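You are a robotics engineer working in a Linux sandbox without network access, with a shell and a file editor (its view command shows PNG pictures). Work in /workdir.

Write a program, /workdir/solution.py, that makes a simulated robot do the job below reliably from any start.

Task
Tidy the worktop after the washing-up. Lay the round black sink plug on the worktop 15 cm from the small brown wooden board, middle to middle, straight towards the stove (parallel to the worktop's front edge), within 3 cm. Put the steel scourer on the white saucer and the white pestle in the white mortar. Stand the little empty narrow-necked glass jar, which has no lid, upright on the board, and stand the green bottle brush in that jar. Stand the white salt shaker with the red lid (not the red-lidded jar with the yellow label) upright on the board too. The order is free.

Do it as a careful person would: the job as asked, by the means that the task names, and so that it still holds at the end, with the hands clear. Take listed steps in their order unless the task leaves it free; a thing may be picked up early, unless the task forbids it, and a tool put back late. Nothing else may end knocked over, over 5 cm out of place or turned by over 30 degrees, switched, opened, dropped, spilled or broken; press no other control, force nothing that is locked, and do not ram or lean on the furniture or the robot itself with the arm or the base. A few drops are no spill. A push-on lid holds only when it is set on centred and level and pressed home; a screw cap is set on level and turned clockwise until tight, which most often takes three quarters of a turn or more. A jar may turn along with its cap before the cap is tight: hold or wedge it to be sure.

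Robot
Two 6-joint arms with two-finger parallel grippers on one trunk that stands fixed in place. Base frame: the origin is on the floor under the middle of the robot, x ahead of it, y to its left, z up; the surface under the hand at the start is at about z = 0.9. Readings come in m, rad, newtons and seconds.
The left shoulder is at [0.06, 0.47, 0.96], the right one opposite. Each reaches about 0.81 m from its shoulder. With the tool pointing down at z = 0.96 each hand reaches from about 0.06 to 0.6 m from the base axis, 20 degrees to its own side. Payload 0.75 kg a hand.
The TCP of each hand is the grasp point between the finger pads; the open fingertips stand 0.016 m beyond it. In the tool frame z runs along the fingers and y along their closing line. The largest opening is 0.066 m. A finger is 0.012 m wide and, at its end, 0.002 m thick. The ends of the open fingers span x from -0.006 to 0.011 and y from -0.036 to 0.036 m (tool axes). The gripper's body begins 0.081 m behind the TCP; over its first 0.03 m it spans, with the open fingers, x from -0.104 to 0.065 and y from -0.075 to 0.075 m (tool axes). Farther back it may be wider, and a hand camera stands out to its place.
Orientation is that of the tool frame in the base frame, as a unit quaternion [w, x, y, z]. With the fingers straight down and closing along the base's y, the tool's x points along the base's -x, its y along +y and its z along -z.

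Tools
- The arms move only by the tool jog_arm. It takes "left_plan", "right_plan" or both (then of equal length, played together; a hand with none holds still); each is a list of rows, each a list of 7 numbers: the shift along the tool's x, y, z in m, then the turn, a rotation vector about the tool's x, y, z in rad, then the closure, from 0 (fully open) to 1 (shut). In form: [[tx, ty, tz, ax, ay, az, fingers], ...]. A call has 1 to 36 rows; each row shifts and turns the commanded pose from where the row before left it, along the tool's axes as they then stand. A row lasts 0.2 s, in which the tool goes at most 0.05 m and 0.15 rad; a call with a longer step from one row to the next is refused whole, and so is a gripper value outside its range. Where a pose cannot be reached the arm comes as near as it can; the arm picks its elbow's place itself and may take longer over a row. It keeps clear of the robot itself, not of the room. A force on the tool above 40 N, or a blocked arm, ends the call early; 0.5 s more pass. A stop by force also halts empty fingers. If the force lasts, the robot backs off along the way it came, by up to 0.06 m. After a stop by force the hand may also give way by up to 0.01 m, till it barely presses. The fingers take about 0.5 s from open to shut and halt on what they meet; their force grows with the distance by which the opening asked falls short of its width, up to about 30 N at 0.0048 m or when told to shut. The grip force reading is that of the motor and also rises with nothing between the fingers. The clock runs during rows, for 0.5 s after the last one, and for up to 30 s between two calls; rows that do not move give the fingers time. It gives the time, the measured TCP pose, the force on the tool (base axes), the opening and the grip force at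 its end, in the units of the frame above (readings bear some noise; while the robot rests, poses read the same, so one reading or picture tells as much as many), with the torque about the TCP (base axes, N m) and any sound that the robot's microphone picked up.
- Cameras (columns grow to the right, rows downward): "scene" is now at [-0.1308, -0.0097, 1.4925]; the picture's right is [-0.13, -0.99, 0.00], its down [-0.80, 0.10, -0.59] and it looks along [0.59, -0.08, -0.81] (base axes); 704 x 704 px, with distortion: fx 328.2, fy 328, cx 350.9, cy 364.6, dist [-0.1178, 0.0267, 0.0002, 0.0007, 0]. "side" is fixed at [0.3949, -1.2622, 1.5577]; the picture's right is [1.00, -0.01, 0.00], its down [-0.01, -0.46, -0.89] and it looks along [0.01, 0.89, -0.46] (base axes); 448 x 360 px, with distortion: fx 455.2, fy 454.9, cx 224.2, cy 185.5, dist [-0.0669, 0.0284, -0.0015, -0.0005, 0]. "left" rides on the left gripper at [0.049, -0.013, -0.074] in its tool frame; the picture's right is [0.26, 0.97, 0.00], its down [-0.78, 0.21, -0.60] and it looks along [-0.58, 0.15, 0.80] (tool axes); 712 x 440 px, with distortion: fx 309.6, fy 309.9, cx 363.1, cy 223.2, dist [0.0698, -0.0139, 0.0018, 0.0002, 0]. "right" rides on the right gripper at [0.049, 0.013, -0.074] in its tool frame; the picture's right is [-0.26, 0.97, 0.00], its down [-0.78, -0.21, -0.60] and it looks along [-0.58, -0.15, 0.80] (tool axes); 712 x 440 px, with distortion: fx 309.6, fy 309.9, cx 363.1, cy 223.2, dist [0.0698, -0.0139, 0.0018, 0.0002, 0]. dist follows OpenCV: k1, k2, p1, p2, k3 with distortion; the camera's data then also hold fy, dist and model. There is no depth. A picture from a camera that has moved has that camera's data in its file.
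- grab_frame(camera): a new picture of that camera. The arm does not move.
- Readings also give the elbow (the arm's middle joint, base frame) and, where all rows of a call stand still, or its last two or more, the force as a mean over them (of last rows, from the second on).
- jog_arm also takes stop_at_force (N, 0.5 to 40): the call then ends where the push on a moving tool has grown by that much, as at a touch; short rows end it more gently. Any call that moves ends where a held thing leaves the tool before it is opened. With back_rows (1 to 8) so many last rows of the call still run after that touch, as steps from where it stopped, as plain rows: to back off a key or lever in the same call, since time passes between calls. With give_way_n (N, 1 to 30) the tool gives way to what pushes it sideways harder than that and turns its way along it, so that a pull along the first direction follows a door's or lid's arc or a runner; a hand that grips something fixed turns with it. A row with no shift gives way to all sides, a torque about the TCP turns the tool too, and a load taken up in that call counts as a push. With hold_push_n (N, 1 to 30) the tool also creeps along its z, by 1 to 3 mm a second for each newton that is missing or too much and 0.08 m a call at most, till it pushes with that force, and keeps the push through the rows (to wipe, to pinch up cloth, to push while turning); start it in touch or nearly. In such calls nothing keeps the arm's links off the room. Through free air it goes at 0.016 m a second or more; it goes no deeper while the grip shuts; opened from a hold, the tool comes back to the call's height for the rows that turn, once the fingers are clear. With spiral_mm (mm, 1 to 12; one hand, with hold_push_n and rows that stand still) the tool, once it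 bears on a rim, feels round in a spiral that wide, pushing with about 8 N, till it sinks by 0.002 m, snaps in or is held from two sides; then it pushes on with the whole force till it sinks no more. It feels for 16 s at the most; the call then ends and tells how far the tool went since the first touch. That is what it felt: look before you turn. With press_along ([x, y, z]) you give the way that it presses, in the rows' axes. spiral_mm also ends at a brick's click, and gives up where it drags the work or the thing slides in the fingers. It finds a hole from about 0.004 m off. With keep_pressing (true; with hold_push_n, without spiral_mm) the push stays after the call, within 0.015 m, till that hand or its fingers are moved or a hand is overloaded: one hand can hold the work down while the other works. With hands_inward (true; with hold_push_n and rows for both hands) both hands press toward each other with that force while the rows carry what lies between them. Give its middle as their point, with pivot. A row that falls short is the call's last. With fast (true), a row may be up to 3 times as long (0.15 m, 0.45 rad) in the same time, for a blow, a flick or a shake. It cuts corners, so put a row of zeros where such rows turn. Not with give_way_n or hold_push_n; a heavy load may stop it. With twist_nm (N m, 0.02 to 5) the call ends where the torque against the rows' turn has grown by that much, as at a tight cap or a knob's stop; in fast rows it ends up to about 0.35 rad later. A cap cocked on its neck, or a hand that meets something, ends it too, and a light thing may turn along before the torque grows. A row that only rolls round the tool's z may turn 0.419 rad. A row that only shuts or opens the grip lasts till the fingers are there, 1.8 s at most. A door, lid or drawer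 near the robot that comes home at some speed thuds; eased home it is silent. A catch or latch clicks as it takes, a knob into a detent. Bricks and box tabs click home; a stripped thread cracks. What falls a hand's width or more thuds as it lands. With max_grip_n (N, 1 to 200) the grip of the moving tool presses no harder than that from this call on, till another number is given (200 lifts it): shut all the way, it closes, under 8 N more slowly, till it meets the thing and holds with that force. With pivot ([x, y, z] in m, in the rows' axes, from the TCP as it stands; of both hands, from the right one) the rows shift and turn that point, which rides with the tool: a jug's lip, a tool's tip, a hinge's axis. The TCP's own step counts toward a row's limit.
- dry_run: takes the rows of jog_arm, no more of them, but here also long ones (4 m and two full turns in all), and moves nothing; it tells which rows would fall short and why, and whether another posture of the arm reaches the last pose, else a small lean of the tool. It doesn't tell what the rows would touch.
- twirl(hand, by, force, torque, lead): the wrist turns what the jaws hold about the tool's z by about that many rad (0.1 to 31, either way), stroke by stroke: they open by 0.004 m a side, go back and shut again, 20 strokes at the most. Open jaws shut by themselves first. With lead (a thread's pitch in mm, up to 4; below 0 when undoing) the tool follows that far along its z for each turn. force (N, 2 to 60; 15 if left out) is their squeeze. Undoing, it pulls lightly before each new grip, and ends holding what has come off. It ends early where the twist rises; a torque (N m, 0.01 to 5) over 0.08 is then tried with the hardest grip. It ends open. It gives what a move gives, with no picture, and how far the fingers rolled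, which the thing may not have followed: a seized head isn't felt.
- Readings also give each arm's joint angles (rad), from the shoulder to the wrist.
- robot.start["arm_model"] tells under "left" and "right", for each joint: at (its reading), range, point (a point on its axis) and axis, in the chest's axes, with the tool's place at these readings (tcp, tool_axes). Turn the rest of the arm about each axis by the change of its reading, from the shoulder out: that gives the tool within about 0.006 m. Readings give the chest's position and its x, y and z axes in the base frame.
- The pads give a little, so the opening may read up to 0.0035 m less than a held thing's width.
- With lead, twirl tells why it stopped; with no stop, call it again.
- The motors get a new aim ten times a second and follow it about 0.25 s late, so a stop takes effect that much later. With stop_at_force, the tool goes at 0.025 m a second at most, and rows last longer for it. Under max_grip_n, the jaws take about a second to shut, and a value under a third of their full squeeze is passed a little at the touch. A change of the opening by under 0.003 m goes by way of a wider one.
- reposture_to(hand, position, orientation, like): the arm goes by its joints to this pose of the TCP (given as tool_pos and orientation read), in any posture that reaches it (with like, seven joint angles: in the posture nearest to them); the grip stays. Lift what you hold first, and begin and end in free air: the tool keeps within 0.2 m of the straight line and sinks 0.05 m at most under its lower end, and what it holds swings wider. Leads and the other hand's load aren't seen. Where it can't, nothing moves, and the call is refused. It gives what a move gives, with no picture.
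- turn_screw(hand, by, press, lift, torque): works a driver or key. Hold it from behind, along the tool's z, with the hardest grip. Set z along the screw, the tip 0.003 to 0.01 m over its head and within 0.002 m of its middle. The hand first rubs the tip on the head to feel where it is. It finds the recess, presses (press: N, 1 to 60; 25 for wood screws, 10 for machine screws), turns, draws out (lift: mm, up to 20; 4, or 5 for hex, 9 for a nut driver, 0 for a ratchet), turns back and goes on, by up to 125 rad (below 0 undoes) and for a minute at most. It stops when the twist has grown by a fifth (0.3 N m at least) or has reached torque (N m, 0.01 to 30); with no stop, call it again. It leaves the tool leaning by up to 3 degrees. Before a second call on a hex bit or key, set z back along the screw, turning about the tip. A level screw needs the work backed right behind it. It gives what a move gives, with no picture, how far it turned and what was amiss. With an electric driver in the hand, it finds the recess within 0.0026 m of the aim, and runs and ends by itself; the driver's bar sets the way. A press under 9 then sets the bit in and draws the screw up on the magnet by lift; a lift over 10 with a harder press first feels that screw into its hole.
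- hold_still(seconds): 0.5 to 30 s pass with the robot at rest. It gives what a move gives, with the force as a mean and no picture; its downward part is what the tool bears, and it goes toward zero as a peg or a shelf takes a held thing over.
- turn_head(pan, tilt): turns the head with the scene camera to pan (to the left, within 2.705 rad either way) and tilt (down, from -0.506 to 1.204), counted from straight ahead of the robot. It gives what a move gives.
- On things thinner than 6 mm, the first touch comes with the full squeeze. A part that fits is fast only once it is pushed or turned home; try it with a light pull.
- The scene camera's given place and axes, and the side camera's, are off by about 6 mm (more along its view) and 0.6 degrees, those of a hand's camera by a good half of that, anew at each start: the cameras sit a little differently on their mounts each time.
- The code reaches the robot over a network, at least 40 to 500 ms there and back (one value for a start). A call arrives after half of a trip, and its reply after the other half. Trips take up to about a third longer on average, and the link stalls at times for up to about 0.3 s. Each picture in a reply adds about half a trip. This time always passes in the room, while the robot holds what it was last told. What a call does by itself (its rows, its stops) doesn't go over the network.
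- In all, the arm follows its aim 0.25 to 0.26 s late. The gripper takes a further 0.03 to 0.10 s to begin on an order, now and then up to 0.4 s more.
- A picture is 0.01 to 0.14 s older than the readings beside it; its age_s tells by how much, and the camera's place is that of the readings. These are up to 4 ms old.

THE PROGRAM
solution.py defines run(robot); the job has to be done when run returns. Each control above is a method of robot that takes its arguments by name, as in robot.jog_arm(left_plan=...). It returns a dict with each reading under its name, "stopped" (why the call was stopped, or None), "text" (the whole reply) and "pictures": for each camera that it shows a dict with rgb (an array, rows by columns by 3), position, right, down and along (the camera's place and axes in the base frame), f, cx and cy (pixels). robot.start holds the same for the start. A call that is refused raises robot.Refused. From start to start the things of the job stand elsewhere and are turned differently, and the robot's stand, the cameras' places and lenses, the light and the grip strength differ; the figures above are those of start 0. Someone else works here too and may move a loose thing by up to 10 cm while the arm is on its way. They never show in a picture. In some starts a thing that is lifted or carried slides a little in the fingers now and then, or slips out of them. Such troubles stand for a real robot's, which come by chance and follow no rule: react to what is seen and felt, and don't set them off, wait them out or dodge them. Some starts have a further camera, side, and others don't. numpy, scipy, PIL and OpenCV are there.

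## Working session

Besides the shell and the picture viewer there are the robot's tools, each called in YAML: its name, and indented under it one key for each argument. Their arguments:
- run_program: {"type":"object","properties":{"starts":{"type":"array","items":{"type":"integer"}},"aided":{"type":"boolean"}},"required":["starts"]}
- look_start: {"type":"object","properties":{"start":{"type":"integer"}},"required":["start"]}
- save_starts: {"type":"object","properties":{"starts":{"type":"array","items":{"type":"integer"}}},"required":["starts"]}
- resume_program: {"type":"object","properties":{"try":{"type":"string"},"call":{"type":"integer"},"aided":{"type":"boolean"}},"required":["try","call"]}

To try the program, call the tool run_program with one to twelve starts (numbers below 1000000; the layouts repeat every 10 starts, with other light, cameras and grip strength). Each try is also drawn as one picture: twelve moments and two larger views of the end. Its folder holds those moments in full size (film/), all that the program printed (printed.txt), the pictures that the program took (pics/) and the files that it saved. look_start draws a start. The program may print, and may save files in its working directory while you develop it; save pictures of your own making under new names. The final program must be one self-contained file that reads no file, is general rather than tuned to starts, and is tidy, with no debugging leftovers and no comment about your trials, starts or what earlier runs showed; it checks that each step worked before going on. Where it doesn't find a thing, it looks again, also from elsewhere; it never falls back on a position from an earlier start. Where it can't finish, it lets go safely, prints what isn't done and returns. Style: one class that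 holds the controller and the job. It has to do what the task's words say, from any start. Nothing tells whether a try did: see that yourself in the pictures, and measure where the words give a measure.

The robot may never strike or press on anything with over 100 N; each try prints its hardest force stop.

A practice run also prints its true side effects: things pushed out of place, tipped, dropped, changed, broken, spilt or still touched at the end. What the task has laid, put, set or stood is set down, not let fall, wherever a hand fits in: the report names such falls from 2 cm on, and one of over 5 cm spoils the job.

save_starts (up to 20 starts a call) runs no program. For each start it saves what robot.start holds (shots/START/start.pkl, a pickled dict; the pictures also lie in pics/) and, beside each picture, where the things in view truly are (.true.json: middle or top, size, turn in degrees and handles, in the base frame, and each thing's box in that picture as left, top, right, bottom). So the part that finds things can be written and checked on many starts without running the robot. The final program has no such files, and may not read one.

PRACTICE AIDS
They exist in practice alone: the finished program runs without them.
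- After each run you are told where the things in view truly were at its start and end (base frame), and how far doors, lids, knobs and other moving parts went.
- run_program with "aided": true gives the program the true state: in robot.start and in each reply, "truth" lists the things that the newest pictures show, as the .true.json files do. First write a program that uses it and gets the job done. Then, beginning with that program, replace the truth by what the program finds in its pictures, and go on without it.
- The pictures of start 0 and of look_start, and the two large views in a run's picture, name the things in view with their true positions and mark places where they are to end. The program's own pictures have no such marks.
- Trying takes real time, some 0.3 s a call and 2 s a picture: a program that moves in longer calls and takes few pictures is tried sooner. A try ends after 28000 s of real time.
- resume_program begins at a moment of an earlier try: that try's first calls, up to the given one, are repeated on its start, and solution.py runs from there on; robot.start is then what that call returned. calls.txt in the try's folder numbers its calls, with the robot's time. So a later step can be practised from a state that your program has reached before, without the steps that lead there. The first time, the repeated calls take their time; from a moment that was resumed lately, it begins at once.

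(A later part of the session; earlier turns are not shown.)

View /workdir/tmp/s.png

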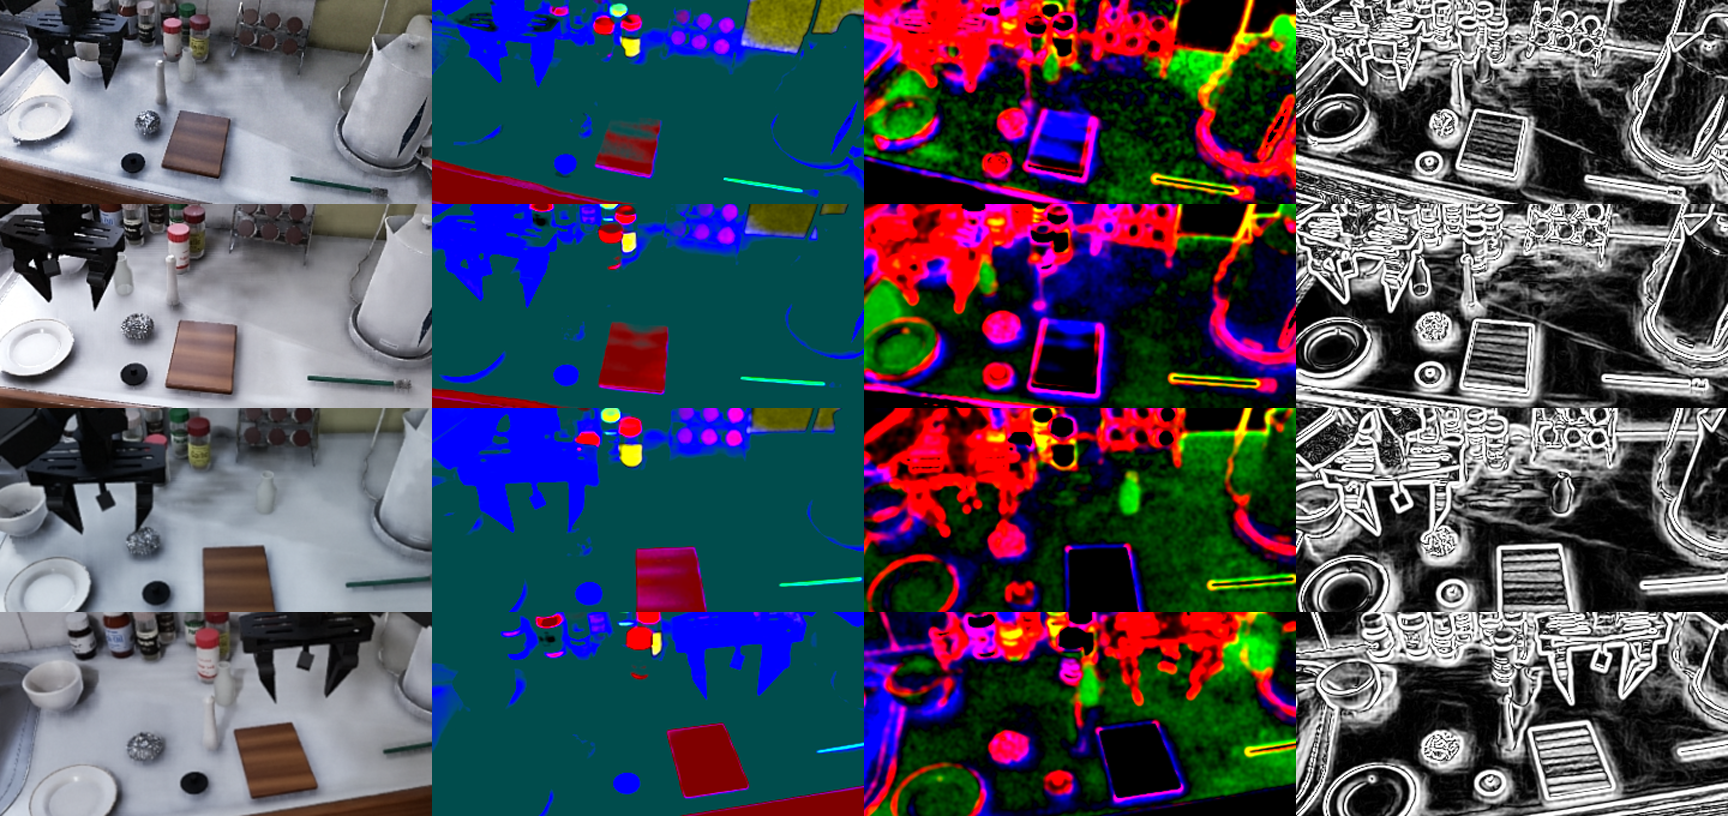

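```bash
cd /workdir && wc -l src/*.py dev/*.py && cat src/a_head.py src/b_motion.py
```

```text
  114 src/a_head.py
  253 src/b_motion.py
  233 src/c_vision.py
  151 src/d_plan.py
   57 src/e_job.py
   75 dev/aided.py
   66 dev/base.py
    4 dev/build.py
    6 dev/data.py
   13 dev/ev.py
   33 dev/geo.py
   23 dev/manh.py
   28 dev/plantest.py
   16 dev/sheet.py
   21 dev/truth.py
 1093 total
"""Tidies the worktop after the washing-up with a two-armed robot."""
import itertools
from types import SimpleNamespace as Record

import cv2
import numpy as np
from scipy.spatial.transform import Rotation


class Tidier:
    """The controller and the job. Lengths are in m, angles in rad, places in the base frame.

    A thing is known by its foot (the middle of its underside) and its axis (from foot to top).
    A pose is a position and a 3 x 3 matrix whose columns are the tool's axes.
    """

    UP = np.array([0.0, 0.0, 1.0])
    WORKTOP = 0.9
    BOARD = np.array([0.17, 0.12, 0.012])
    PLUG_DISTANCE = 0.15
    ORDER = ("scourer", "plug", "pestle", "shaker", "jar", "brush")
    HOSTS = {"scourer": "saucer", "pestle": "mortar", "brush": "jar"}
    FLOORS = {"saucer": 0.008, "mortar": 0.012, "jar": 0.005}
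    STANDOFF, LIFT, RETREAT = 0.1, 0.025, 0.075

    # Outlines of the round things, as (radius, height) from the foot upwards.
    PROFILES = {
        "plug": [(0.022, 0), (0.025, 0.009), (0.0055, 0.0095), (0.0055, 0.024)],
        "scourer": [(0.012, 0.001), (0.025, 0.006), (0.031, 0.015), (0.025, 0.025), (0.012, 0.031)],
        "pestle": [(0.008, 0), (0.014, 0.005), (0.016, 0.015), (0.012, 0.04), (0.0095, 0.1),
                   (0.011, 0.118), (0.005, 0.125)],
        "jar": [(0.0215, 0), (0.0215, 0.052), (0.013, 0.072), (0.013, 0.092)],
        "shaker": [(0.024, 0.002), (0.024, 0.08), (0.021, 0.092), (0.023, 0.093), (0.023, 0.115)],
        "brush": [(0.0045, 0), (0.0045, 0.16), (0.008, 0.162), (0.008, 0.19)],
        "saucer": [(0.04, 0), (0.075, 0.02)],
        "mortar": [(0.035, 0), (0.056, 0.028), (0.06, 0.067)],
        "spice jar": [(0.025, 0.002), (0.025, 0.08), (0.021, 0.098), (0.024, 0.099), (0.024, 0.12)],
        "kettle": [(0.078, 0.022), (0.06, 0.235)],
    }

    INNER_RINGS = {"mortar": [(0.053, 0.067)], "saucer": [(0.046, 0.013)], "jar": [(0.0105, 0.092)]}
    CREASES = {"mortar": 0.7, "saucer": 1.0, "jar": 0.5, "shaker": 0.3, "spice jar": 0.3}
    TALL = ("pestle", "jar", "shaker", "brush")

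    # Colours of the things: the colour, the factor left when it is missing, the angles round the axis
    # (from the camera's side) at which it is tested, and (radius, height) where it is and is not.
    FRONT, ROUND = (-0.6, 0, 0.6), (0, 1.05, 2.1, 3.15, 4.2, 5.25)
    COLOURS = {
        "plug": [("dark", 0, ROUND, [(0.01, 0.009), (0.019, 0.009)], [(0.04, 0.008)])],
        "scourer": [("speckled", 0, ROUND, [(0.008, 0.025), (0.02, 0.02)], [(0.048, 0.012)])],
        "pestle": [("white", 0, FRONT, [(0.014, 0.025), (0.011, 0.055), (0.01, 0.08), (0.01, 0.11)], [])],
        "jar": [("white", 0, FRONT, [(0.0215, 0.015), (0.0215, 0.045), (0.013, 0.08)], []),
                ("glass", 0.4, FRONT, [(0.0215, 0.01), (0.0215, 0.025), (0.0215, 0.04), (0.019, 0.056)],
                 [(0.032, 0.005), (0.032, 0.02), (0.032, 0.035)])],
        "shaker": [("red", 0, FRONT, [(0.023, 0.099), (0.023, 0.109)], []),
                   ("white", 0.1, FRONT, [(0.024, 0.035), (0.024, 0.06), (0.024, 0.078)], [])],
        "spice jar": [("red", 0.2, FRONT, [(0.024, 0.104), (0.024, 0.114)], []),
                      ("yellow", 0, FRONT, [(0.025, 0.025), (0.025, 0.04), (0.025, 0.055)], [])],
        "brush": [("green", 0, (0,), [(0.002, z) for z in np.linspace(0.004, 0.155, 14)],
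                   [(0.001, -0.008), (0.001, 0.172), (0.001, 0.182), (0.014, 0.04), (0.014, 0.12)])],
        "saucer": [("white", 0, ROUND, [(0.03, 0.008), (0.06, 0.016)], [])],
        "mortar": [("white", 0, ROUND, [(0.048, 0.06), (0.057, 0.067)], [])],
        "kettle": [("white", 0, FRONT, [(0.073, 0.06), (0.068, 0.13), (0.062, 0.2)], [])],
        "board": [("brown", 0, (0.6, 2.54, 3.74, 5.68), [(0.03, 0.012), (0.06, 0.012), (0.09, 0.012)], [(0.135, 0.006)])],
    }

    # How a thing is gripped: the height of the grip above its foot, how far beyond the TCP that
    # point lies, its width there, the opening on the way in, and the least, best and largest tilt.
    GRIPS = {
        "plug": Record(height=0.0195, depth=0.008, width=0.011, opening=0.04, tilts=(0.0, 0.3, 0.7)),
        "scourer": Record(height=0.015, depth=0.005, width=0.054, opening=0.066, tilts=(0.0, 0.3, 0.7)),
        "pestle": Record(height=0.098, depth=-0.004, width=0.019, opening=0.066, tilts=(0.5, 0.8, 1.3)),
        "jar": Record(height=0.045, depth=-0.004, width=0.043, opening=0.066, tilts=(0.5, 0.75, 1.1)),
        "shaker": Record(height=0.064, depth=-0.004, width=0.048, opening=0.066, tilts=(0.6, 0.85, 1.3)),
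        "brush": Record(height=0.125, depth=0.011, width=0.009, opening=0.04, tilts=(1.55, 1.65, 1.85)),
    }

    # The arms: links, the upper arm's built-in bend, joint ranges with a margin.
    SHOULDERS = {"left": np.array([0.06, 0.47, 0.96]), "right": np.array([0.06, -0.47, 0.96])}
    UPPER_ARM, FOREARM, HAND, BEND = 0.3059, 0.3, 0.1997, 0.196
    LOWEST = np.array([-2.5, -1.7, 0.53, -1.35, -1.7, -2.85])
    HIGHEST = np.array([2.5, 1.15, 2.95, 1.35, 2.12, 2.85])
    FULL_OPENING = 0.066

    # Balls (x, y, z, radius) in the tool frame that cover the gripper, and one finger from its pad.
    BODY_BALLS = np.array(
        [(x, y, -0.087, 0.015) for x in (-0.02, 0.02) for y in (-0.062, -0.03, 0, 0.03, 0.062)]
        + [(0.053, -0.008, -0.078, 0.014), (0.053, 0.008, -0.078, 0.014), (-0.055, 0, -0.115, 0.024),
           (-0.083, 0, -0.11, 0.027), (0, 0, -0.115, 0.03), (0, 0, -0.15, 0.033), (0, 0, -0.195, 0.033)])
    FINGER_BALLS = np.array(
        [(0.002, 0.001, 0.011, 0.005), (0.002, 0.004, -0.004, 0.008), (-0.008, 0.008, -0.024, 0.01),
         (0.008, 0.008, -0.024, 0.01), (-0.016, 0.014, -0.046, 0.014), (0.014, 0.014, -0.046, 0.014),
         (0, 0.016, -0.066, 0.018)])

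    FINGER_CORNERS = np.array(
        [(x, y, 0.016) for x in (-0.005, 0.009) for y in (0, 0.002)]
        + [(x, y, -0.046) for x in (-0.03, 0.028) for y in (0, 0.029)] + [(0.028, y, -0.062) for y in (0, 0.029)])

    class Setback(Exception):
        """A step did not work out; the job looks again and plans anew."""

    def __init__(self, robot):
        self.robot = robot
        self.reading = robot.start
        self.random = np.random.default_rng(0)
        self.things = {}
        self.along_edge = np.array([0.0, -1.0, 0.0])
        self.front = None
        self.hands = {}
        for side in self.SHOULDERS:
            self.hands[side] = Record(side=side, shoulder=self.SHOULDERS[side], twist=np.eye(3),
                                      mount=np.zeros(3), closure=0.0, load=None)
            self.hands[side].aim = self.read_pose(self.hands[side])

    # ------------------------------------------------------------------ geometry

    @staticmethod
    def turn(axis, angle):
        """Matrices that turn by the angle (or angles) about the axis."""
        vectors = np.multiply.outer(angle, np.asarray(axis, float))
        return Rotation.from_rotvec(vectors.reshape(-1, 3)).as_matrix().reshape(vectors.shape + (3,))

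    @staticmethod
    def unit(vector):
        return vector / (np.linalg.norm(vector, axis=-1, keepdims=True) + 1e-12)

    def axes(self, heading, tilt, roll=0.0):
        """The tool's axes when it leans from straight down by tilt, towards heading."""
        return self.turn(self.UP, heading) @ self.turn((0, 1, 0), np.pi - tilt) @ self.turn(self.UP, roll)

    @staticmethod
    def bearing(hand, point):
        return np.arctan2(point[..., 1] - hand.shoulder[1], point[..., 0] - hand.shoulder[0])

    def joints(self, hand, position, axes):
        """Joint angles, wrist and elbow for poses; poses out of reach get a straight elbow."""
        wrist = position - self.HAND * axes[..., 2]
        reach = wrist - hand.shoulder
        pan = self.bearing(hand, wrist)
        a, b = self.UPPER_ARM, self.FOREARM
        bend = np.arccos(np.clip(((reach ** 2).sum(-1) - a * a - b * b) / (2 * a * b), -1, 1))
        lean = (np.arctan2(np.hypot(reach[..., 0], reach[..., 1]), reach[..., 2])
                - np.arctan2(b * np.sin(bend), a + b * np.cos(bend)))
        outward = np.stack([np.cos(pan), np.sin(pan), 0 * pan], -1)
        elbow = hand.shoulder + a * (np.sin(lean)[..., None] * outward + np.cos(lean)[..., None] * self.UP)
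        rest = np.swapaxes(self.turn(self.UP, pan) @ self.turn((0, 1, 0), lean + bend), -1, -2) @ axes
        ahead, aside = rest[..., 0, 2], rest[..., 1, 2]
        twist = np.arctan(aside * ahead / (ahead ** 2 + 1e-6))
        pitch = np.arctan2(ahead * np.cos(twist) + aside * np.sin(twist), rest[..., 2, 2])
        across = -np.sin(twist)[..., None] * rest[..., 0, :] + np.cos(twist)[..., None] * rest[..., 1, :]
        roll = np.arctan2(across[..., 0], across[..., 1])
        angles = np.stack([pan, lean - self.BEND, bend + self.BEND, twist, pitch, roll], -1)
        return angles, wrist, elbow

    def cylinders(self, name, thing):
        """Cylinders (foot, axis, radius, height) that cover a thing."""
        if name == "board":
            return [(thing.foot + shift * thing.long_side, self.UP, 0.066, self.BOARD[2])
                    for shift in (-0.032, 0.032)]
        radius, height = np.max(self.PROFILES[name], axis=0)
        if name == "kettle":
            handle = thing.foot + 0.08 * self.along_edge - 0.05 * np.cross(self.UP, self.along_edge)
            return [(thing.foot, self.UP, radius, height + 0.035), (thing.foot, self.UP, 0.095, 0.028),
                    (handle, self.UP, 0.065, height)]
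        if name == "jar":
            return [(thing.foot, thing.axis, radius, 0.064), (thing.foot, thing.axis, 0.014, height)]
        if name == "pestle":
            return [(thing.foot, thing.axis, radius, 0.04), (thing.foot, thing.axis, 0.012, height)]
        if name == "plug":
            return [(thing.foot, thing.axis, radius, 0.01), (thing.foot, thing.axis, 0.006, height)]
        return [(thing.foot, thing.axis, radius, height)]

    def gap_to_things(self, centres, radii, skip=()):
        """The least gap between balls (last two dimensions) and the known things."""
        gap = np.full(centres.shape[:-2], 1.0)
        for name, thing in self.things.items():
            if name in skip:
                continue
            for foot, axis, radius, height in self.cylinders(name, thing):
                offset = centres - foot
                along = offset @ axis
                beside = np.sqrt(np.maximum(np.einsum("...i,...i", offset, offset) - along ** 2, 0)) - radius
                beyond = np.maximum(along - height, -along)
                inside = np.minimum(np.maximum(beside, beyond), 0)
                distance = np.hypot(np.maximum(beside, 0), np.maximum(beyond, 0)) + inside
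                gap = np.minimum(gap, (distance - radii).min(-1))
        return gap

    def load_balls(self, load):
        """Balls in the tool frame that cover a held thing, without reaching past its ends."""
        radius, height = np.max(self.PROFILES[load.name], axis=0)
        if height > 2 * radius:
            steps = np.linspace(radius, height - radius, min(9, int(height / radius)))
            return np.array([(*(load.foot + step * load.axis), radius) for step in steps])
        first = self.unit(np.cross(load.axis, (0.3, 1, 0.1)))
        ring = self.turn(load.axis, np.arange(6) * np.pi / 3) @ first * (radius - height / 2)
        return np.c_[load.foot + load.axis * height / 2 + ring, np.full(6, height / 2)]

    def survey_poses(self, hand, position, axes, opening, load=None, skip=()):
        """For poses: the joint angles, and the least gap of arm, hand and load to anything else."""
        angles, wrist, elbow = self.joints(hand, position, axes)
        finger = self.FINGER_BALLS + (0, opening / 2, 0, 0)
        balls = np.vstack([self.BODY_BALLS, finger, finger * (1, -1, 1, 1)])
        above_worktop = np.ones(len(balls))
        above_worktop[:len(self.BODY_BALLS)] = 0
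        if load is not None:
            balls = np.vstack([balls, self.load_balls(load)])
            above_worktop = np.r_[above_worktop, np.zeros(len(balls) - len(above_worktop))]
        centres = position[..., None, :] + balls[:, :3] @ np.swapaxes(axes, -1, -2)
        floor = (centres[..., 2] - balls[:, 3] - self.WORKTOP + 0.03 * above_worktop).min(-1)
        forearm = wrist[..., None, :] + np.linspace(0.15, 0.9, 5)[:, None] * (elbow - wrist)[..., None, :]
        centres = np.concatenate([centres, forearm], -2)
        gap = np.minimum(floor, self.gap_to_things(centres, np.r_[balls[:, 3], np.full(5, 0.045)], skip))
        in_range = ((angles > self.LOWEST) & (angles < self.HIGHEST)).all(-1)
        return angles, np.where(in_range, gap, -1.0)

    # ------------------------------------------------------------------ moving

    def call(self, control, **arguments):
        try:
            reply = getattr(self.robot, control)(**arguments)
        except self.robot.Refused as refusal:
            raise self.Setback(f"{control} was refused: {refusal}") from refusal
        if "left_tool_pos" in reply:
            self.reading = reply
        return reply

    def read_pose(self, hand):
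        """The pose of the hand as its motors report it."""
        w, x, y, z = self.reading[hand.side + "_orientation"]
        return np.array(self.reading[hand.side + "_tool_pos"]), Rotation.from_quat([x, y, z, w]).as_matrix()

    def pose(self, hand):
        """The pose of the hand with the measured twist of its wrist put right."""
        position, axes = self.read_pose(hand)
        return position, axes @ hand.twist

    def width(self, hand):
        return self.reading[hand.side + "_width"]

    def play(self, hand, poses, speed, **options):
        """Leads the commanded pose through the poses, at most speed m a row."""
        position, axes = hand.aim
        rows = []
        for next_position, next_axes in poses:
            shift = next_position - position
            rotation = Rotation.from_matrix(axes.T @ next_axes).as_rotvec()
            count = int(np.ceil(max(np.linalg.norm(shift) / speed, np.linalg.norm(rotation) / 0.14, 1)))
            for _ in range(count):
                rows.append([*map(float, axes.T @ shift / count), *map(float, rotation / count), hand.closure])
                axes = axes @ Rotation.from_rotvec(rotation / count).as_matrix()
            position = next_position
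        for first in range(0, len(rows), 36):
            reply = self.call("jog_arm", **{hand.side + "_plan": rows[first:first + 36]}, **options)
            if reply["stopped"]:
                hand.aim = self.read_pose(hand)
                raise self.Setback(f"the {hand.side} arm was stopped: {reply['stopped']}")
        hand.aim = position, axes

    def go(self, hand, position, axes, speed=0.012, tolerance=0.0015, tries=3):
        """Goes straight to a pose nearby, and makes up for where the soft joints come to rest."""
        for attempt in range(tries):
            now, now_axes = self.pose(hand)
            miss = position - now
            skew = Rotation.from_matrix(axes @ now_axes.T).as_rotvec()
            if attempt and np.linalg.norm(miss) < tolerance and np.linalg.norm(skew) < 0.02:
                break
            if attempt:
                miss *= min(1.0, 0.008 / (np.linalg.norm(miss) + 1e-9))
            aim_axes = Rotation.from_rotvec(skew * (0.6 if attempt else 1)).as_matrix() @ hand.aim[1]
            if np.linalg.norm(skew) < 0.012:
                aim_axes = hand.aim[1]
            self.play(hand, [(hand.aim[0] + miss, aim_axes)], speed)

    def shift(self, hand, vector, speed=0.012):
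        self.play(hand, [(hand.aim[0] + vector, hand.aim[1])], speed)

    def set_fingers(self, hand, opening, rows=1):
        closures = np.linspace(hand.closure, 1 - opening / self.FULL_OPENING, rows + 1)[1:].clip(0, 1)
        hand.closure = float(closures[-1])
        self.call("jog_arm", **{hand.side + "_plan": [[0] * 6 + [float(c)] for c in closures]})

    def blend(self, hand, points, frames, share):
        """Poses along legs from way point to way point; the tool turns along with the arm."""
        own = Rotation.from_matrix((self.turn(self.UP, -self.bearing(hand, points)) @ frames).reshape(-1, 3, 3))
        index = np.arange(len(own)).reshape(points.shape[:-1])
        begin, end = index[..., :-1].ravel(), index[..., 1:].ravel()
        turns = (own[begin].inv() * own[end]).as_rotvec()[:, None] * share[:, None]
        turned = own[np.repeat(begin, len(share))] * Rotation.from_rotvec(turns.reshape(-1, 3))
        position = points[..., :-1, None, :] + share[:, None] * np.diff(points, axis=-2)[..., None, :]
        position = position.reshape(*points.shape[:-2], -1, 3)
        axes = turned.as_matrix().reshape(position.shape + (3,))
        return position, self.turn(self.UP, self.bearing(hand, position)) @ axes

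    def route(self, hand, start, goal, opening, load):
        """A short and clear way between two poses, as way points with their tool axes."""
        ends = np.array([start[0], goal[0]])
        end_axes = np.array([start[1], goal[1]])
        end_gap = self.survey_poses(hand, ends, end_axes, opening, load)[1]
        least = min(0.008, max(end_gap.min(), -0.015) - 0.003)
        heading = self.bearing(hand, ends)
        outward = np.stack([np.cos(heading), np.sin(heading), 0 * heading], -1)
        own = self.turn(self.UP, -heading) @ end_axes
        keep_upright = load is not None and (end_axes @ load.axis)[:, 2].min() > 0.94
        best, best_cost, count, polished = None, np.inf, 120, 0
        for attempt in range(20):
            draw = self.random.random((count, 2, 6))
            draw[0] = (0, 0, 0.5, 0, 0, 0)
            if best is not None:
                draw = np.clip(best[2] + self.random.normal(0, 0.1, draw.shape), 0, 1)
            back, rise, aside, early, neutral, tilt = np.moveaxis(draw, -1, 0)
            via = ends + (0.3 * rise ** 1.5)[..., None] * self.UP - (0.28 * back ** 2)[..., None] * outward
            via += (0.8 * (aside - 0.5) ** 3)[..., None] * np.cross(self.UP, outward)
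            via += (0.4 * early ** 2)[..., None] * (ends[::-1] - ends) * (1, 1, 0)
            via_own = np.broadcast_to(own, (count, 2, 3, 3))
            if not keep_upright:
                in_plane = self.axes(0, np.clip(2.4 * tilt - 0.3, 0, 1.65))
                via_own = np.where((neutral > 0.4)[..., None, None], in_plane, via_own)
            via_axes = self.turn(self.UP, self.bearing(hand, via)) @ via_own
            points = np.insert(np.tile(ends, (count, 1, 1)), [1, 1], via, axis=1)
            frames = np.insert(np.tile(end_axes, (count, 1, 1, 1)), [1, 1], via_axes, axis=1)
            position, axes = self.blend(hand, points, frames, np.linspace(0, 1, 14))
            angles, gap = self.survey_poses(hand, position, axes, opening, load)
            steps = np.abs(np.diff(angles, axis=1))
            lengths = np.linalg.norm(np.diff(position, axis=1), axis=-1)
            tight = (np.maximum(0.035 - gap[:, 1:], 0) / 0.01) ** 2
            cost = lengths.sum(1) + 0.06 * steps.sum((1, 2)) + (tight * (3 * lengths + 0.004)).sum(1)
            if load is not None:
                cost += 1.5 * (position[..., 2].max(1) - self.WORKTOP)
                cost += 8 * np.maximum(self.front + 0.06 - position[..., 0], 0).max(1)
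            cost[(gap[:, 1:].min(1) < least) | (steps.max((1, 2)) > 0.45)] = np.inf
            pick = cost.argmin()
            polished += best is not None
            if cost[pick] < best_cost:
                best, best_cost = (points[pick], frames[pick], draw[pick]), cost[pick]
            if polished >= (2 if load is None else 4):
                break
        if best is None:
            raise self.Setback(f"there is no clear way for the {hand.side} arm")
        return best[:2]

    def travel(self, hand, position, axes):
        """Goes round everything known to a pose in free air."""
        opening = self.width(hand)
        points, frames = self.route(hand, self.pose(hand), (position, axes), opening, hand.load)
        path, path_axes = self.blend(hand, points, frames, np.linspace(0, 1, 60))
        angles = self.joints(hand, path, path_axes)[0]
        speed, rate = (0.035, 0.13) if hand.load is None else (0.022, 0.1)
        turned = Rotation.from_matrix(np.swapaxes(path_axes[:-1], 1, 2) @ path_axes[1:]).magnitude()
        effort = np.maximum(np.linalg.norm(np.diff(path, axis=0), axis=1) / speed,
                            np.maximum(np.abs(np.diff(angles, axis=0)).max(1), turned) / rate)
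        clock = np.r_[0, np.cumsum(effort + 1e-6)]
        ticks = np.arange(1, np.ceil(clock[-1]) + 3)
        pace = np.cumsum(np.minimum(np.minimum(ticks, ticks[::-1]) / 3, 1))
        chosen = np.searchsorted(clock, pace / pace[-1] * clock[-1]).clip(0, len(path) - 1)
        roll = self.turn(self.UP, -Rotation.from_matrix(hand.twist).as_rotvec()[2])
        self.play(hand, [(path[i], path_axes[i] @ roll) for i in chosen], 0.049)
        if np.linalg.norm(self.pose(hand)[0] - position) > 0.035:
            hand.aim = self.read_pose(hand)
            raise self.Setback(f"the {hand.side} arm did not arrive")

    def park(self, hand):
        """Takes the hand up and to its own side, out of the scene camera's view."""
        position = hand.shoulder + (0.22, 0, 0.25)
        if np.linalg.norm(self.pose(hand)[0] - position) > 0.04:
            self.travel(hand, position, self.axes(0.0, 0.25))
```

```bash
cd /workdir && cat src/c_vision.py src/e_job.py
```

```text
    # ------------------------------------------------------------------ pictures

    @staticmethod
    def project(view, points):
        """Pixel columns and rows of points; those behind or far beside the camera land outside."""
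        local = (points - view.position.astype(points.dtype)) @ view.axes.T.astype(points.dtype)
        depth = np.maximum(local[..., 2], 1e-4)
        x, y = local[..., 0] / depth, local[..., 1] / depth
        k1, k2, p1, p2, _ = view.dist
        square = np.minimum(x * x + y * y, 2.5)
        scale = 1 + square * (k1 + k2 * square) + 2 * p1 * y.clip(-2, 2) + 2 * p2 * x.clip(-2, 2)
        return view.fx * (x * scale + p2 * square) + view.cx, view.fy * (y * scale + p1 * square) + view.cy

    def rays(self, view, pixels):
        matrix = np.array([[view.fx, 0, view.cx], [0, view.fy, view.cy], [0, 0, 1]])
        flat = cv2.undistortPoints(np.asarray(pixels, float).reshape(-1, 1, 2), matrix, np.array(view.dist))[:, 0]
        return self.unit(np.c_[flat, np.ones(len(flat))] @ view.axes)

    def on_plane(self, view, pixels, height):
        rays = self.rays(view, pixels)
        return view.position + rays * ((height - view.position[2]) / np.minimum(rays[:, 2], -1e-3))[:, None]

    @staticmethod
    def sample(image, columns, rows):
        return cv2.remap(image, columns.astype(np.float32), rows.astype(np.float32), cv2.INTER_LINEAR)

    def cover(self, view, mask, points):
        """Blanks the part of a mask that the hull of the points takes up in the picture."""
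        pixels = np.stack(self.project(view, points), -1).clip(-3000, 3000)
        cv2.fillConvexPoly(mask, cv2.convexHull(np.round(pixels).astype(np.int32)), 0)

    def look(self, camera):
        return self.make_view(self.call("grab_frame", camera=camera)["pictures"][camera], self.hands.get(camera))

    def make_view(self, picture, hand=None):
        """A picture with its camera's corrected pose, what the robot hides in it, its edges and colours."""
        axes = Rotation.from_matrix([picture["right"], picture["down"], picture["along"]]).as_matrix()
        view = Record(position=np.array(picture["position"], float), axes=axes, fx=picture["f"],
                      fy=picture.get("fy", picture["f"]), cx=picture["cx"], cy=picture["cy"],
                      dist=[float(k) for k in picture.get("dist", [0] * 5)], rgb=picture["rgb"])
        view.free = np.ones(view.rgb.shape[:2], np.float32)
        if hand:
            position, read_axes = self.read_pose(hand)
            true_axes = read_axes @ hand.twist
            view.position = position + true_axes @ (read_axes.T @ (view.position - position) + hand.mount)
            view.axes = view.axes @ read_axes @ true_axes.T
            for side in (-1, 1):
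                corners = (self.FINGER_CORNERS + (0, self.width(hand) / 2, 0)) * (1, side, 1)
                hull = np.linspace(corners[:, None], corners[None], 8).reshape(-1, 3)
                self.cover(view, view.free, position + hull @ true_axes.T)
            view.free = cv2.erode(view.free, np.ones((7, 7)))
        view.free[:3] = view.free[-3:] = view.free[:, :3] = view.free[:, -3:] = 0
        self.add_colours(view)
        self.add_edges(view)
        return view

    def add_colours(self, view):
        """Maps from 0 to 1 of the colours that matter, judged against the white of the worktop."""
        smooth = cv2.GaussianBlur(view.rgb.astype(np.float32), (0, 0), 0.8) + 6
        rows, columns = np.nonzero(view.free[::8, ::8])
        spots = self.on_plane(view, np.c_[columns, rows] * 8, self.WORKTOP)
        on_top = (np.abs(spots[:, 0] - 0.48) < 0.2) & (np.abs(spots[:, 1]) < 0.42)
        colours = smooth[::8, ::8][rows, columns][on_top if on_top.sum() > 60 else slice(None)]
        low, high = np.percentile(colours.min(1), (45, 85))
        view.white = np.median(colours[(colours.min(1) >= low) & (colours.min(1) <= high)], axis=0)
        red, green, blue = np.moveaxis(np.log(smooth / view.white), -1, 0)
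        light = (red + green + blue) / 3
        spread = np.maximum(np.maximum(red, green), blue) - np.minimum(np.minimum(red, green), blue)

        def ramp(value, start, end):
            return np.clip((value - start) / (end - start), 0, 1)

        white = ramp(spread, 0.3, 0.16) * ramp(light, -1.25, -0.8)
        tint = cv2.GaussianBlur(white * np.clip(green - (red + blue) / 2, -0.04, 0.04), (0, 0), 1)
        grey = np.log(view.rgb.mean(2, dtype=np.float32) + 15)
        busy = cv2.GaussianBlur(np.abs(grey - cv2.medianBlur(grey, 5)), (0, 0), 2)
        view.maps = {
            "white": white,
            "dark": ramp(light, -0.7, -1.2) * ramp(spread, 0.8, 0.5),
            "red": ramp(red - green, 0.25, 0.6) * ramp(blue - green, -0.3, -0.1),
            "yellow": ramp(green - blue, 0.2, 0.45) * ramp(red - green, 0.35, 0.2),
            "brown": ramp(red - green, 0.08, 0.2) * ramp(red - blue, 0.1, 0.25),
            "green": ramp(green - red, 0.15, 0.4) * ramp(blue - green, 0.1, -0.02),
            "glass": np.clip(tint / 0.025, -1, 1),
            "speckled": ramp(busy, 0.015, 0.05) * ramp(spread, 0.45, 0.3)}

    @staticmethod
    def add_edges(view):
        """Edge directions (as doubled angles, the longer the clearer) at three sharpnesses."""
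        image = cv2.GaussianBlur(np.log(view.rgb.astype(np.float32) + 20), (0, 0), 0.7)
        light = image.mean(2, keepdims=True)
        image = light + 0.8 * cv2.GaussianBlur(image - light, (0, 0), 0.8)
        dx, dy = cv2.Scharr(image, -1, 1, 0), cv2.Scharr(image, -1, 0, 1)
        energy = (dx * dx + dy * dy).sum(2)
        direction = np.dstack([(dy * dy - dx * dx).sum(2), -2 * (dx * dy).sum(2)])
        bright = (view.free > 0) & (view.maps["white"] > 0.9)
        noise = 4 * np.percentile(energy[bright if bright.sum() > 500 else view.free > 0], 40) + 0.05
        weight = (energy + noise) ** -0.5
        energy, direction, noise = energy * weight, direction * weight[..., None], noise ** 0.5
        view.edges = [cv2.GaussianBlur(direction, (0, 0), sharp)
                      / (cv2.GaussianBlur(energy, (0, 0), wide) + floor * noise)[..., None].astype(np.float32)
                      for sharp, wide, floor in ((0.4, 1.3, 0.6), (1.3, 2.2, 0.5), (3.5, 4.5, 0.4))]

    # ------------------------------------------------------------------ matching shapes

    def own_axes(self, view, foot, axis):
        """For round things: the directions towards and across the camera, its distance and height."""
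        offset = view.position.astype(np.float32) - foot
        height = (offset * axis).sum(-1, keepdims=True)
        towards = offset - height * axis
        distance = np.linalg.norm(towards, axis=-1, keepdims=True) + 1e-6
        return np.stack([towards / distance, np.cross(axis, towards / distance), axis], 1), distance, height

    def round_outline(self, name, distance, height, count):
        """Points, steps along the outline and weights for a round thing, in its own axes."""
        profile = np.array(self.PROFILES[name], np.float32)
        steps = np.diff(profile, axis=0)
        lengths = np.linalg.norm(steps, axis=1)
        normals = np.vstack([(0, -1), steps[:, ::-1] * (1, -1) / lengths[:, None], (0, 1)]).astype(np.float32)
        spacing = (2 * lengths.sum() + 8 * profile[:, 0].max()) / count
        parts = []
        for start, step, length, (out, up) in zip(profile, steps, lengths, normals[1:]):
            number = int(np.ceil(length / spacing))
            if out > 0.2:
                radius, level = (start + step * ((np.arange(number, dtype=np.float32) + 0.5) / number)[:, None]).T
                cos = (radius - up * (height - level) / out) / distance
                for side in (-1, 1):
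                    sin = side * np.sqrt(np.maximum(1 - cos ** 2, 0))
                    parts.append((radius * cos, radius * sin, level, step[0] * cos / number,
                                  step[0] * sin / number, step[1] / number, np.abs(cos) < 1))
        rings = [(*point, below, above) for point, below, above in zip(profile, normals, normals[1:])
                 if below[0] * above[1] - below[1] * above[0] > 0.15]
        rings += [(*point, None, None) for point in self.INNER_RINGS.get(name, [])]
        for radius, level, below, above in rings:
            number = max(int(2 * np.pi * radius / spacing), 6)
            angle = (np.arange(number, dtype=np.float32) + 0.5) * (2 * np.pi / number)
            cos, sin, arc = np.cos(angle), np.sin(angle), radius * 2 * np.pi / number
            if below is None:
                weight = 0.5 * (height > level) + 0 * cos
            else:
                first, second = (n[0] * (distance * cos - radius) + n[1] * (height - level) > 0 for n in (below, above))
                weight = (first ^ second) + (first & second) * self.CREASES.get(name, 0.0) * (below @ above < 0.5)
            parts.append((radius * cos, radius * sin, level, -arc * sin, arc * cos, 0, weight))
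        table = np.concatenate([np.stack(np.broadcast_arrays(*part), -1, dtype=np.float32) for part in parts], 1)
        return table[..., :3], table[..., 3:6], table[..., 6]

    def board_outline(self, camera):
        """Points, steps along the outline and weights for the board, in its own axes."""
        corners = np.array([(-1, -1, 0), (1, -1, 0), (1, 1, 0), (-1, 1, 0)]) * self.BOARD / 2
        sides = np.roll(corners, -1, 0) - corners
        points = (corners[:, None] + sides[:, None] * np.linspace(0.08, 0.92, 12)[:, None]).reshape(-1, 3)
        steps = np.repeat(sides / 12, 12, axis=0)
        facing = ((camera[:, None] - points) * np.cross(steps, self.UP)).sum(-1) > 0
        return (np.float32(np.vstack([points, points + self.BOARD * self.UP])), np.float32(np.vstack([steps, steps])),
                np.hstack([facing, 1 - 0.8 * facing]))

    def edge_match(self, view, points, steps, weight, level):
        """How well picture edges follow outlines (one to a row), and the share of them that is in view."""
        columns, rows = self.project(view, points)
        ahead = self.project(view, points + 0.1 * steps)
        du, dv = ahead[0] - columns, ahead[1] - rows
        length = np.hypot(du, dv) + 1e-6
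        edges = self.sample(view.edges[level], columns, rows)
        match = (edges[..., 0] * (du * du - dv * dv) + edges[..., 1] * 2 * du * dv) / length ** 2
        weight = weight * np.minimum(length, 2 * np.median(length[0]) + 0.1)
        seen = weight * self.sample(view.free, columns, rows)
        total = weight.sum(1) + 1e-9
        return (match.clip(-0.3, 1.3) * seen).sum(1) / (seen.sum(1) + 0.12 * total), seen.sum(1) / total

    def colour_match(self, view, name, foot, frames):
        """How well the colours on and round a thing agree with it, from 0 to 1."""
        agreement = 1.0
        for colour, least, spread, inside, outside in self.COLOURS[name]:
            values = []
            for spots in (inside, outside):
                radius, height = np.array(spots, np.float32).reshape(-1, 2).T
                local = np.stack(np.broadcast_arrays(*(np.outer(f(spread), radius) for f in (np.cos, np.sin)), height), -1)
                if spots is outside and name in self.TALL:
                    local = np.stack([(0 * radius, side * radius, height) for side in (-1, 1)]).swapaxes(1, 2)
                if not len(spots):
                    values.append(0.0)
                    continue
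                pixels = self.project(view, foot[:, None] + np.float32(local.reshape(-1, 3)) @ frames)
                seen = self.sample(view.free, *pixels)
                unseen = 0.5 if spots is inside else 0.0
                values.append(((self.sample(view.maps[colour], *pixels) * seen).sum(1) + 0.3 * unseen) / (seen.sum(1) + 0.3))
            agreement = agreement * (least + (1 - least) * np.clip(values[0] - values[1], 0, 1))
        return agreement

    def match(self, view, name, foot, axis, level, count=70):
        """Scores for a thing at many places. The board's axis is its long side."""
        foot, axis = np.float32(foot), np.float32(np.broadcast_to(axis, foot.shape))
        if len(foot) > 4000:
            return np.concatenate([self.match(view, name, foot[i:i + 4000], axis[i:i + 4000], level, count)
                                   for i in range(0, len(foot), 4000)])
        if name == "board":
            frames = np.float32(np.stack([axis, np.cross(self.UP, axis), 0 * axis + self.UP], 1))
        else:
            frames, distance, height = self.own_axes(view, foot, axis)
        score = self.colour_match(view, name, foot, frames)
        worth = score >= min(0.12, score.max())
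        foot, frames = foot[worth], frames[worth]
        if name == "board":
            points, steps, weight = self.board_outline(np.einsum("nij,nj->ni", frames, view.position - foot))
        else:
            points, steps, weight = self.round_outline(name, distance[worth], height[worth], count)
        edges, seen = self.edge_match(view, foot[:, None] + points @ frames, steps @ frames, weight, level)
        base = 0.5 if name == "scourer" else 0.0
        score[worth] *= (edges + base) * np.minimum(seen / 0.25, 1)
        return np.where(worth, score, 0)

    def climb(self, score, seeds, spread, levels, count=160):
        """Improves parameter rows by ever finer random trials; gives the best row and its score."""
        seeds = np.atleast_2d(seeds)
        for number, level in enumerate(levels):
            trials = seeds[:, None] + self.random.normal(size=(len(seeds), count, seeds.shape[1])) * spread
            trials[:, 0] = seeds
            values = score(trials.reshape(-1, seeds.shape[1]), level).reshape(len(seeds), count)
            order = np.argsort(-values, axis=1)[:, :1 if number == len(levels) - 1 else 3]
            seeds = np.take_along_axis(trials, order[..., None], 1).mean(1)
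            keep = np.argsort(-values.max(1))[:max(1, (2 * len(seeds)) // 3)]
            seeds, spread = seeds[keep], np.multiply(spread, 0.62)
        return seeds[0], values.max()

    @staticmethod
    def peaks(values, rows, apart, count):
        """The indices of the highest values whose rows lie apart from each other."""
        order, chosen = np.argsort(-values)[:1500], []
        while len(order) and len(chosen) < count:
            chosen.append(order[0])
            order = order[np.linalg.norm(rows[order] - rows[order[0]], axis=1) > apart]
        return chosen

    # ------------------------------------------------------------------ the job

    def watch(self, hand, point, distance, tilts=(0.2, 1.1), best=0.5):
        """Brings the hand's camera to where it sees the point beyond the fingertips."""
        tilt, swing = map(np.ravel, np.meshgrid(np.arange(*tilts, 0.1), np.arange(-0.6, 0.61, 0.2)))
        axes = self.axes(self.bearing(hand, point) + swing, tilt)
        position = point - axes @ (np.array([0.049, 0, -0.074]) + distance * np.array([-0.3, 0, 0.954]))
        cost = self.strain(*self.survey_poses(hand, position[:, None], axes[:, None], self.FULL_OPENING))
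        cost += np.abs(tilt - best) + np.abs(swing)
        if not np.isfinite(cost.min()):
            raise self.Setback(f"the {hand.side} hand has no view of the place")
        self.travel(hand, position[cost.argmin()], axes[cost.argmin()])

    def holds(self, hand):
        return self.width(hand) > 0.45 * self.GRIPS[hand.load.name].width

    def pick(self, hand, name, grasp):
        grip = self.GRIPS[name]
        axes = grasp.axes
        self.set_fingers(hand, grip.opening)
        self.travel(hand, grasp.position - self.STANDOFF * axes[:, 2], axes)
        for distance in (0.045, 0.0):
            self.examine(hand, name)
            position = self.things[name].foot - axes @ grasp.load.foot
            self.go(hand, position - distance * axes[:, 2], axes, tolerance=0.003 if distance else 0.0012, tries=4)
        self.examine(hand, name)
        self.set_fingers(hand, grip.width + 0.004, rows=3)
        self.set_fingers(hand, 0)
        position, axes = self.pose(hand)
        thing = self.things.pop(name)
        foot = axes.T @ (thing.foot - position)
        hand.load = Record(name=name, foot=foot, axis=axes.T @ thing.axis)
        self.inspect_load(hand)
        self.shift(hand, (self.LIFT + 0.005) * self.UP, 0.008)
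        self.inspect_load(hand)
        if not self.holds(hand):
            raise self.Setback(f"the {name} is not in the hand")

    def put(self, hand, place):
        name = hand.load.name
        position = place.foot - place.axes @ hand.load.foot
        self.travel(hand, position + place.height * self.UP, place.axes)
        self.go(hand, position + place.height * self.UP, place.axes, tolerance=0.003, tries=2)
        self.inspect_load(hand)
        if not self.holds(hand):
            raise self.Setback(f"the {name} has slipped out")
        if name == "brush":
            position = position + self.aim_brush(hand, place)
        self.go(hand, position + 0.008 * self.UP, place.axes, tolerance=0.003, tries=2)
        self.go(hand, position, place.axes, speed=0.004, tries=2)
        self.inspect_load(hand)
        self.set_fingers(hand, self.GRIPS[name].width + 0.003, rows=3)
        self.set_fingers(hand, self.release_opening(name), rows=3)
        self.things[name] = Record(foot=place.foot, axis=self.UP)
        hand.load = None
        self.shift(hand, -self.RETREAT * place.axes[:, 2])
```

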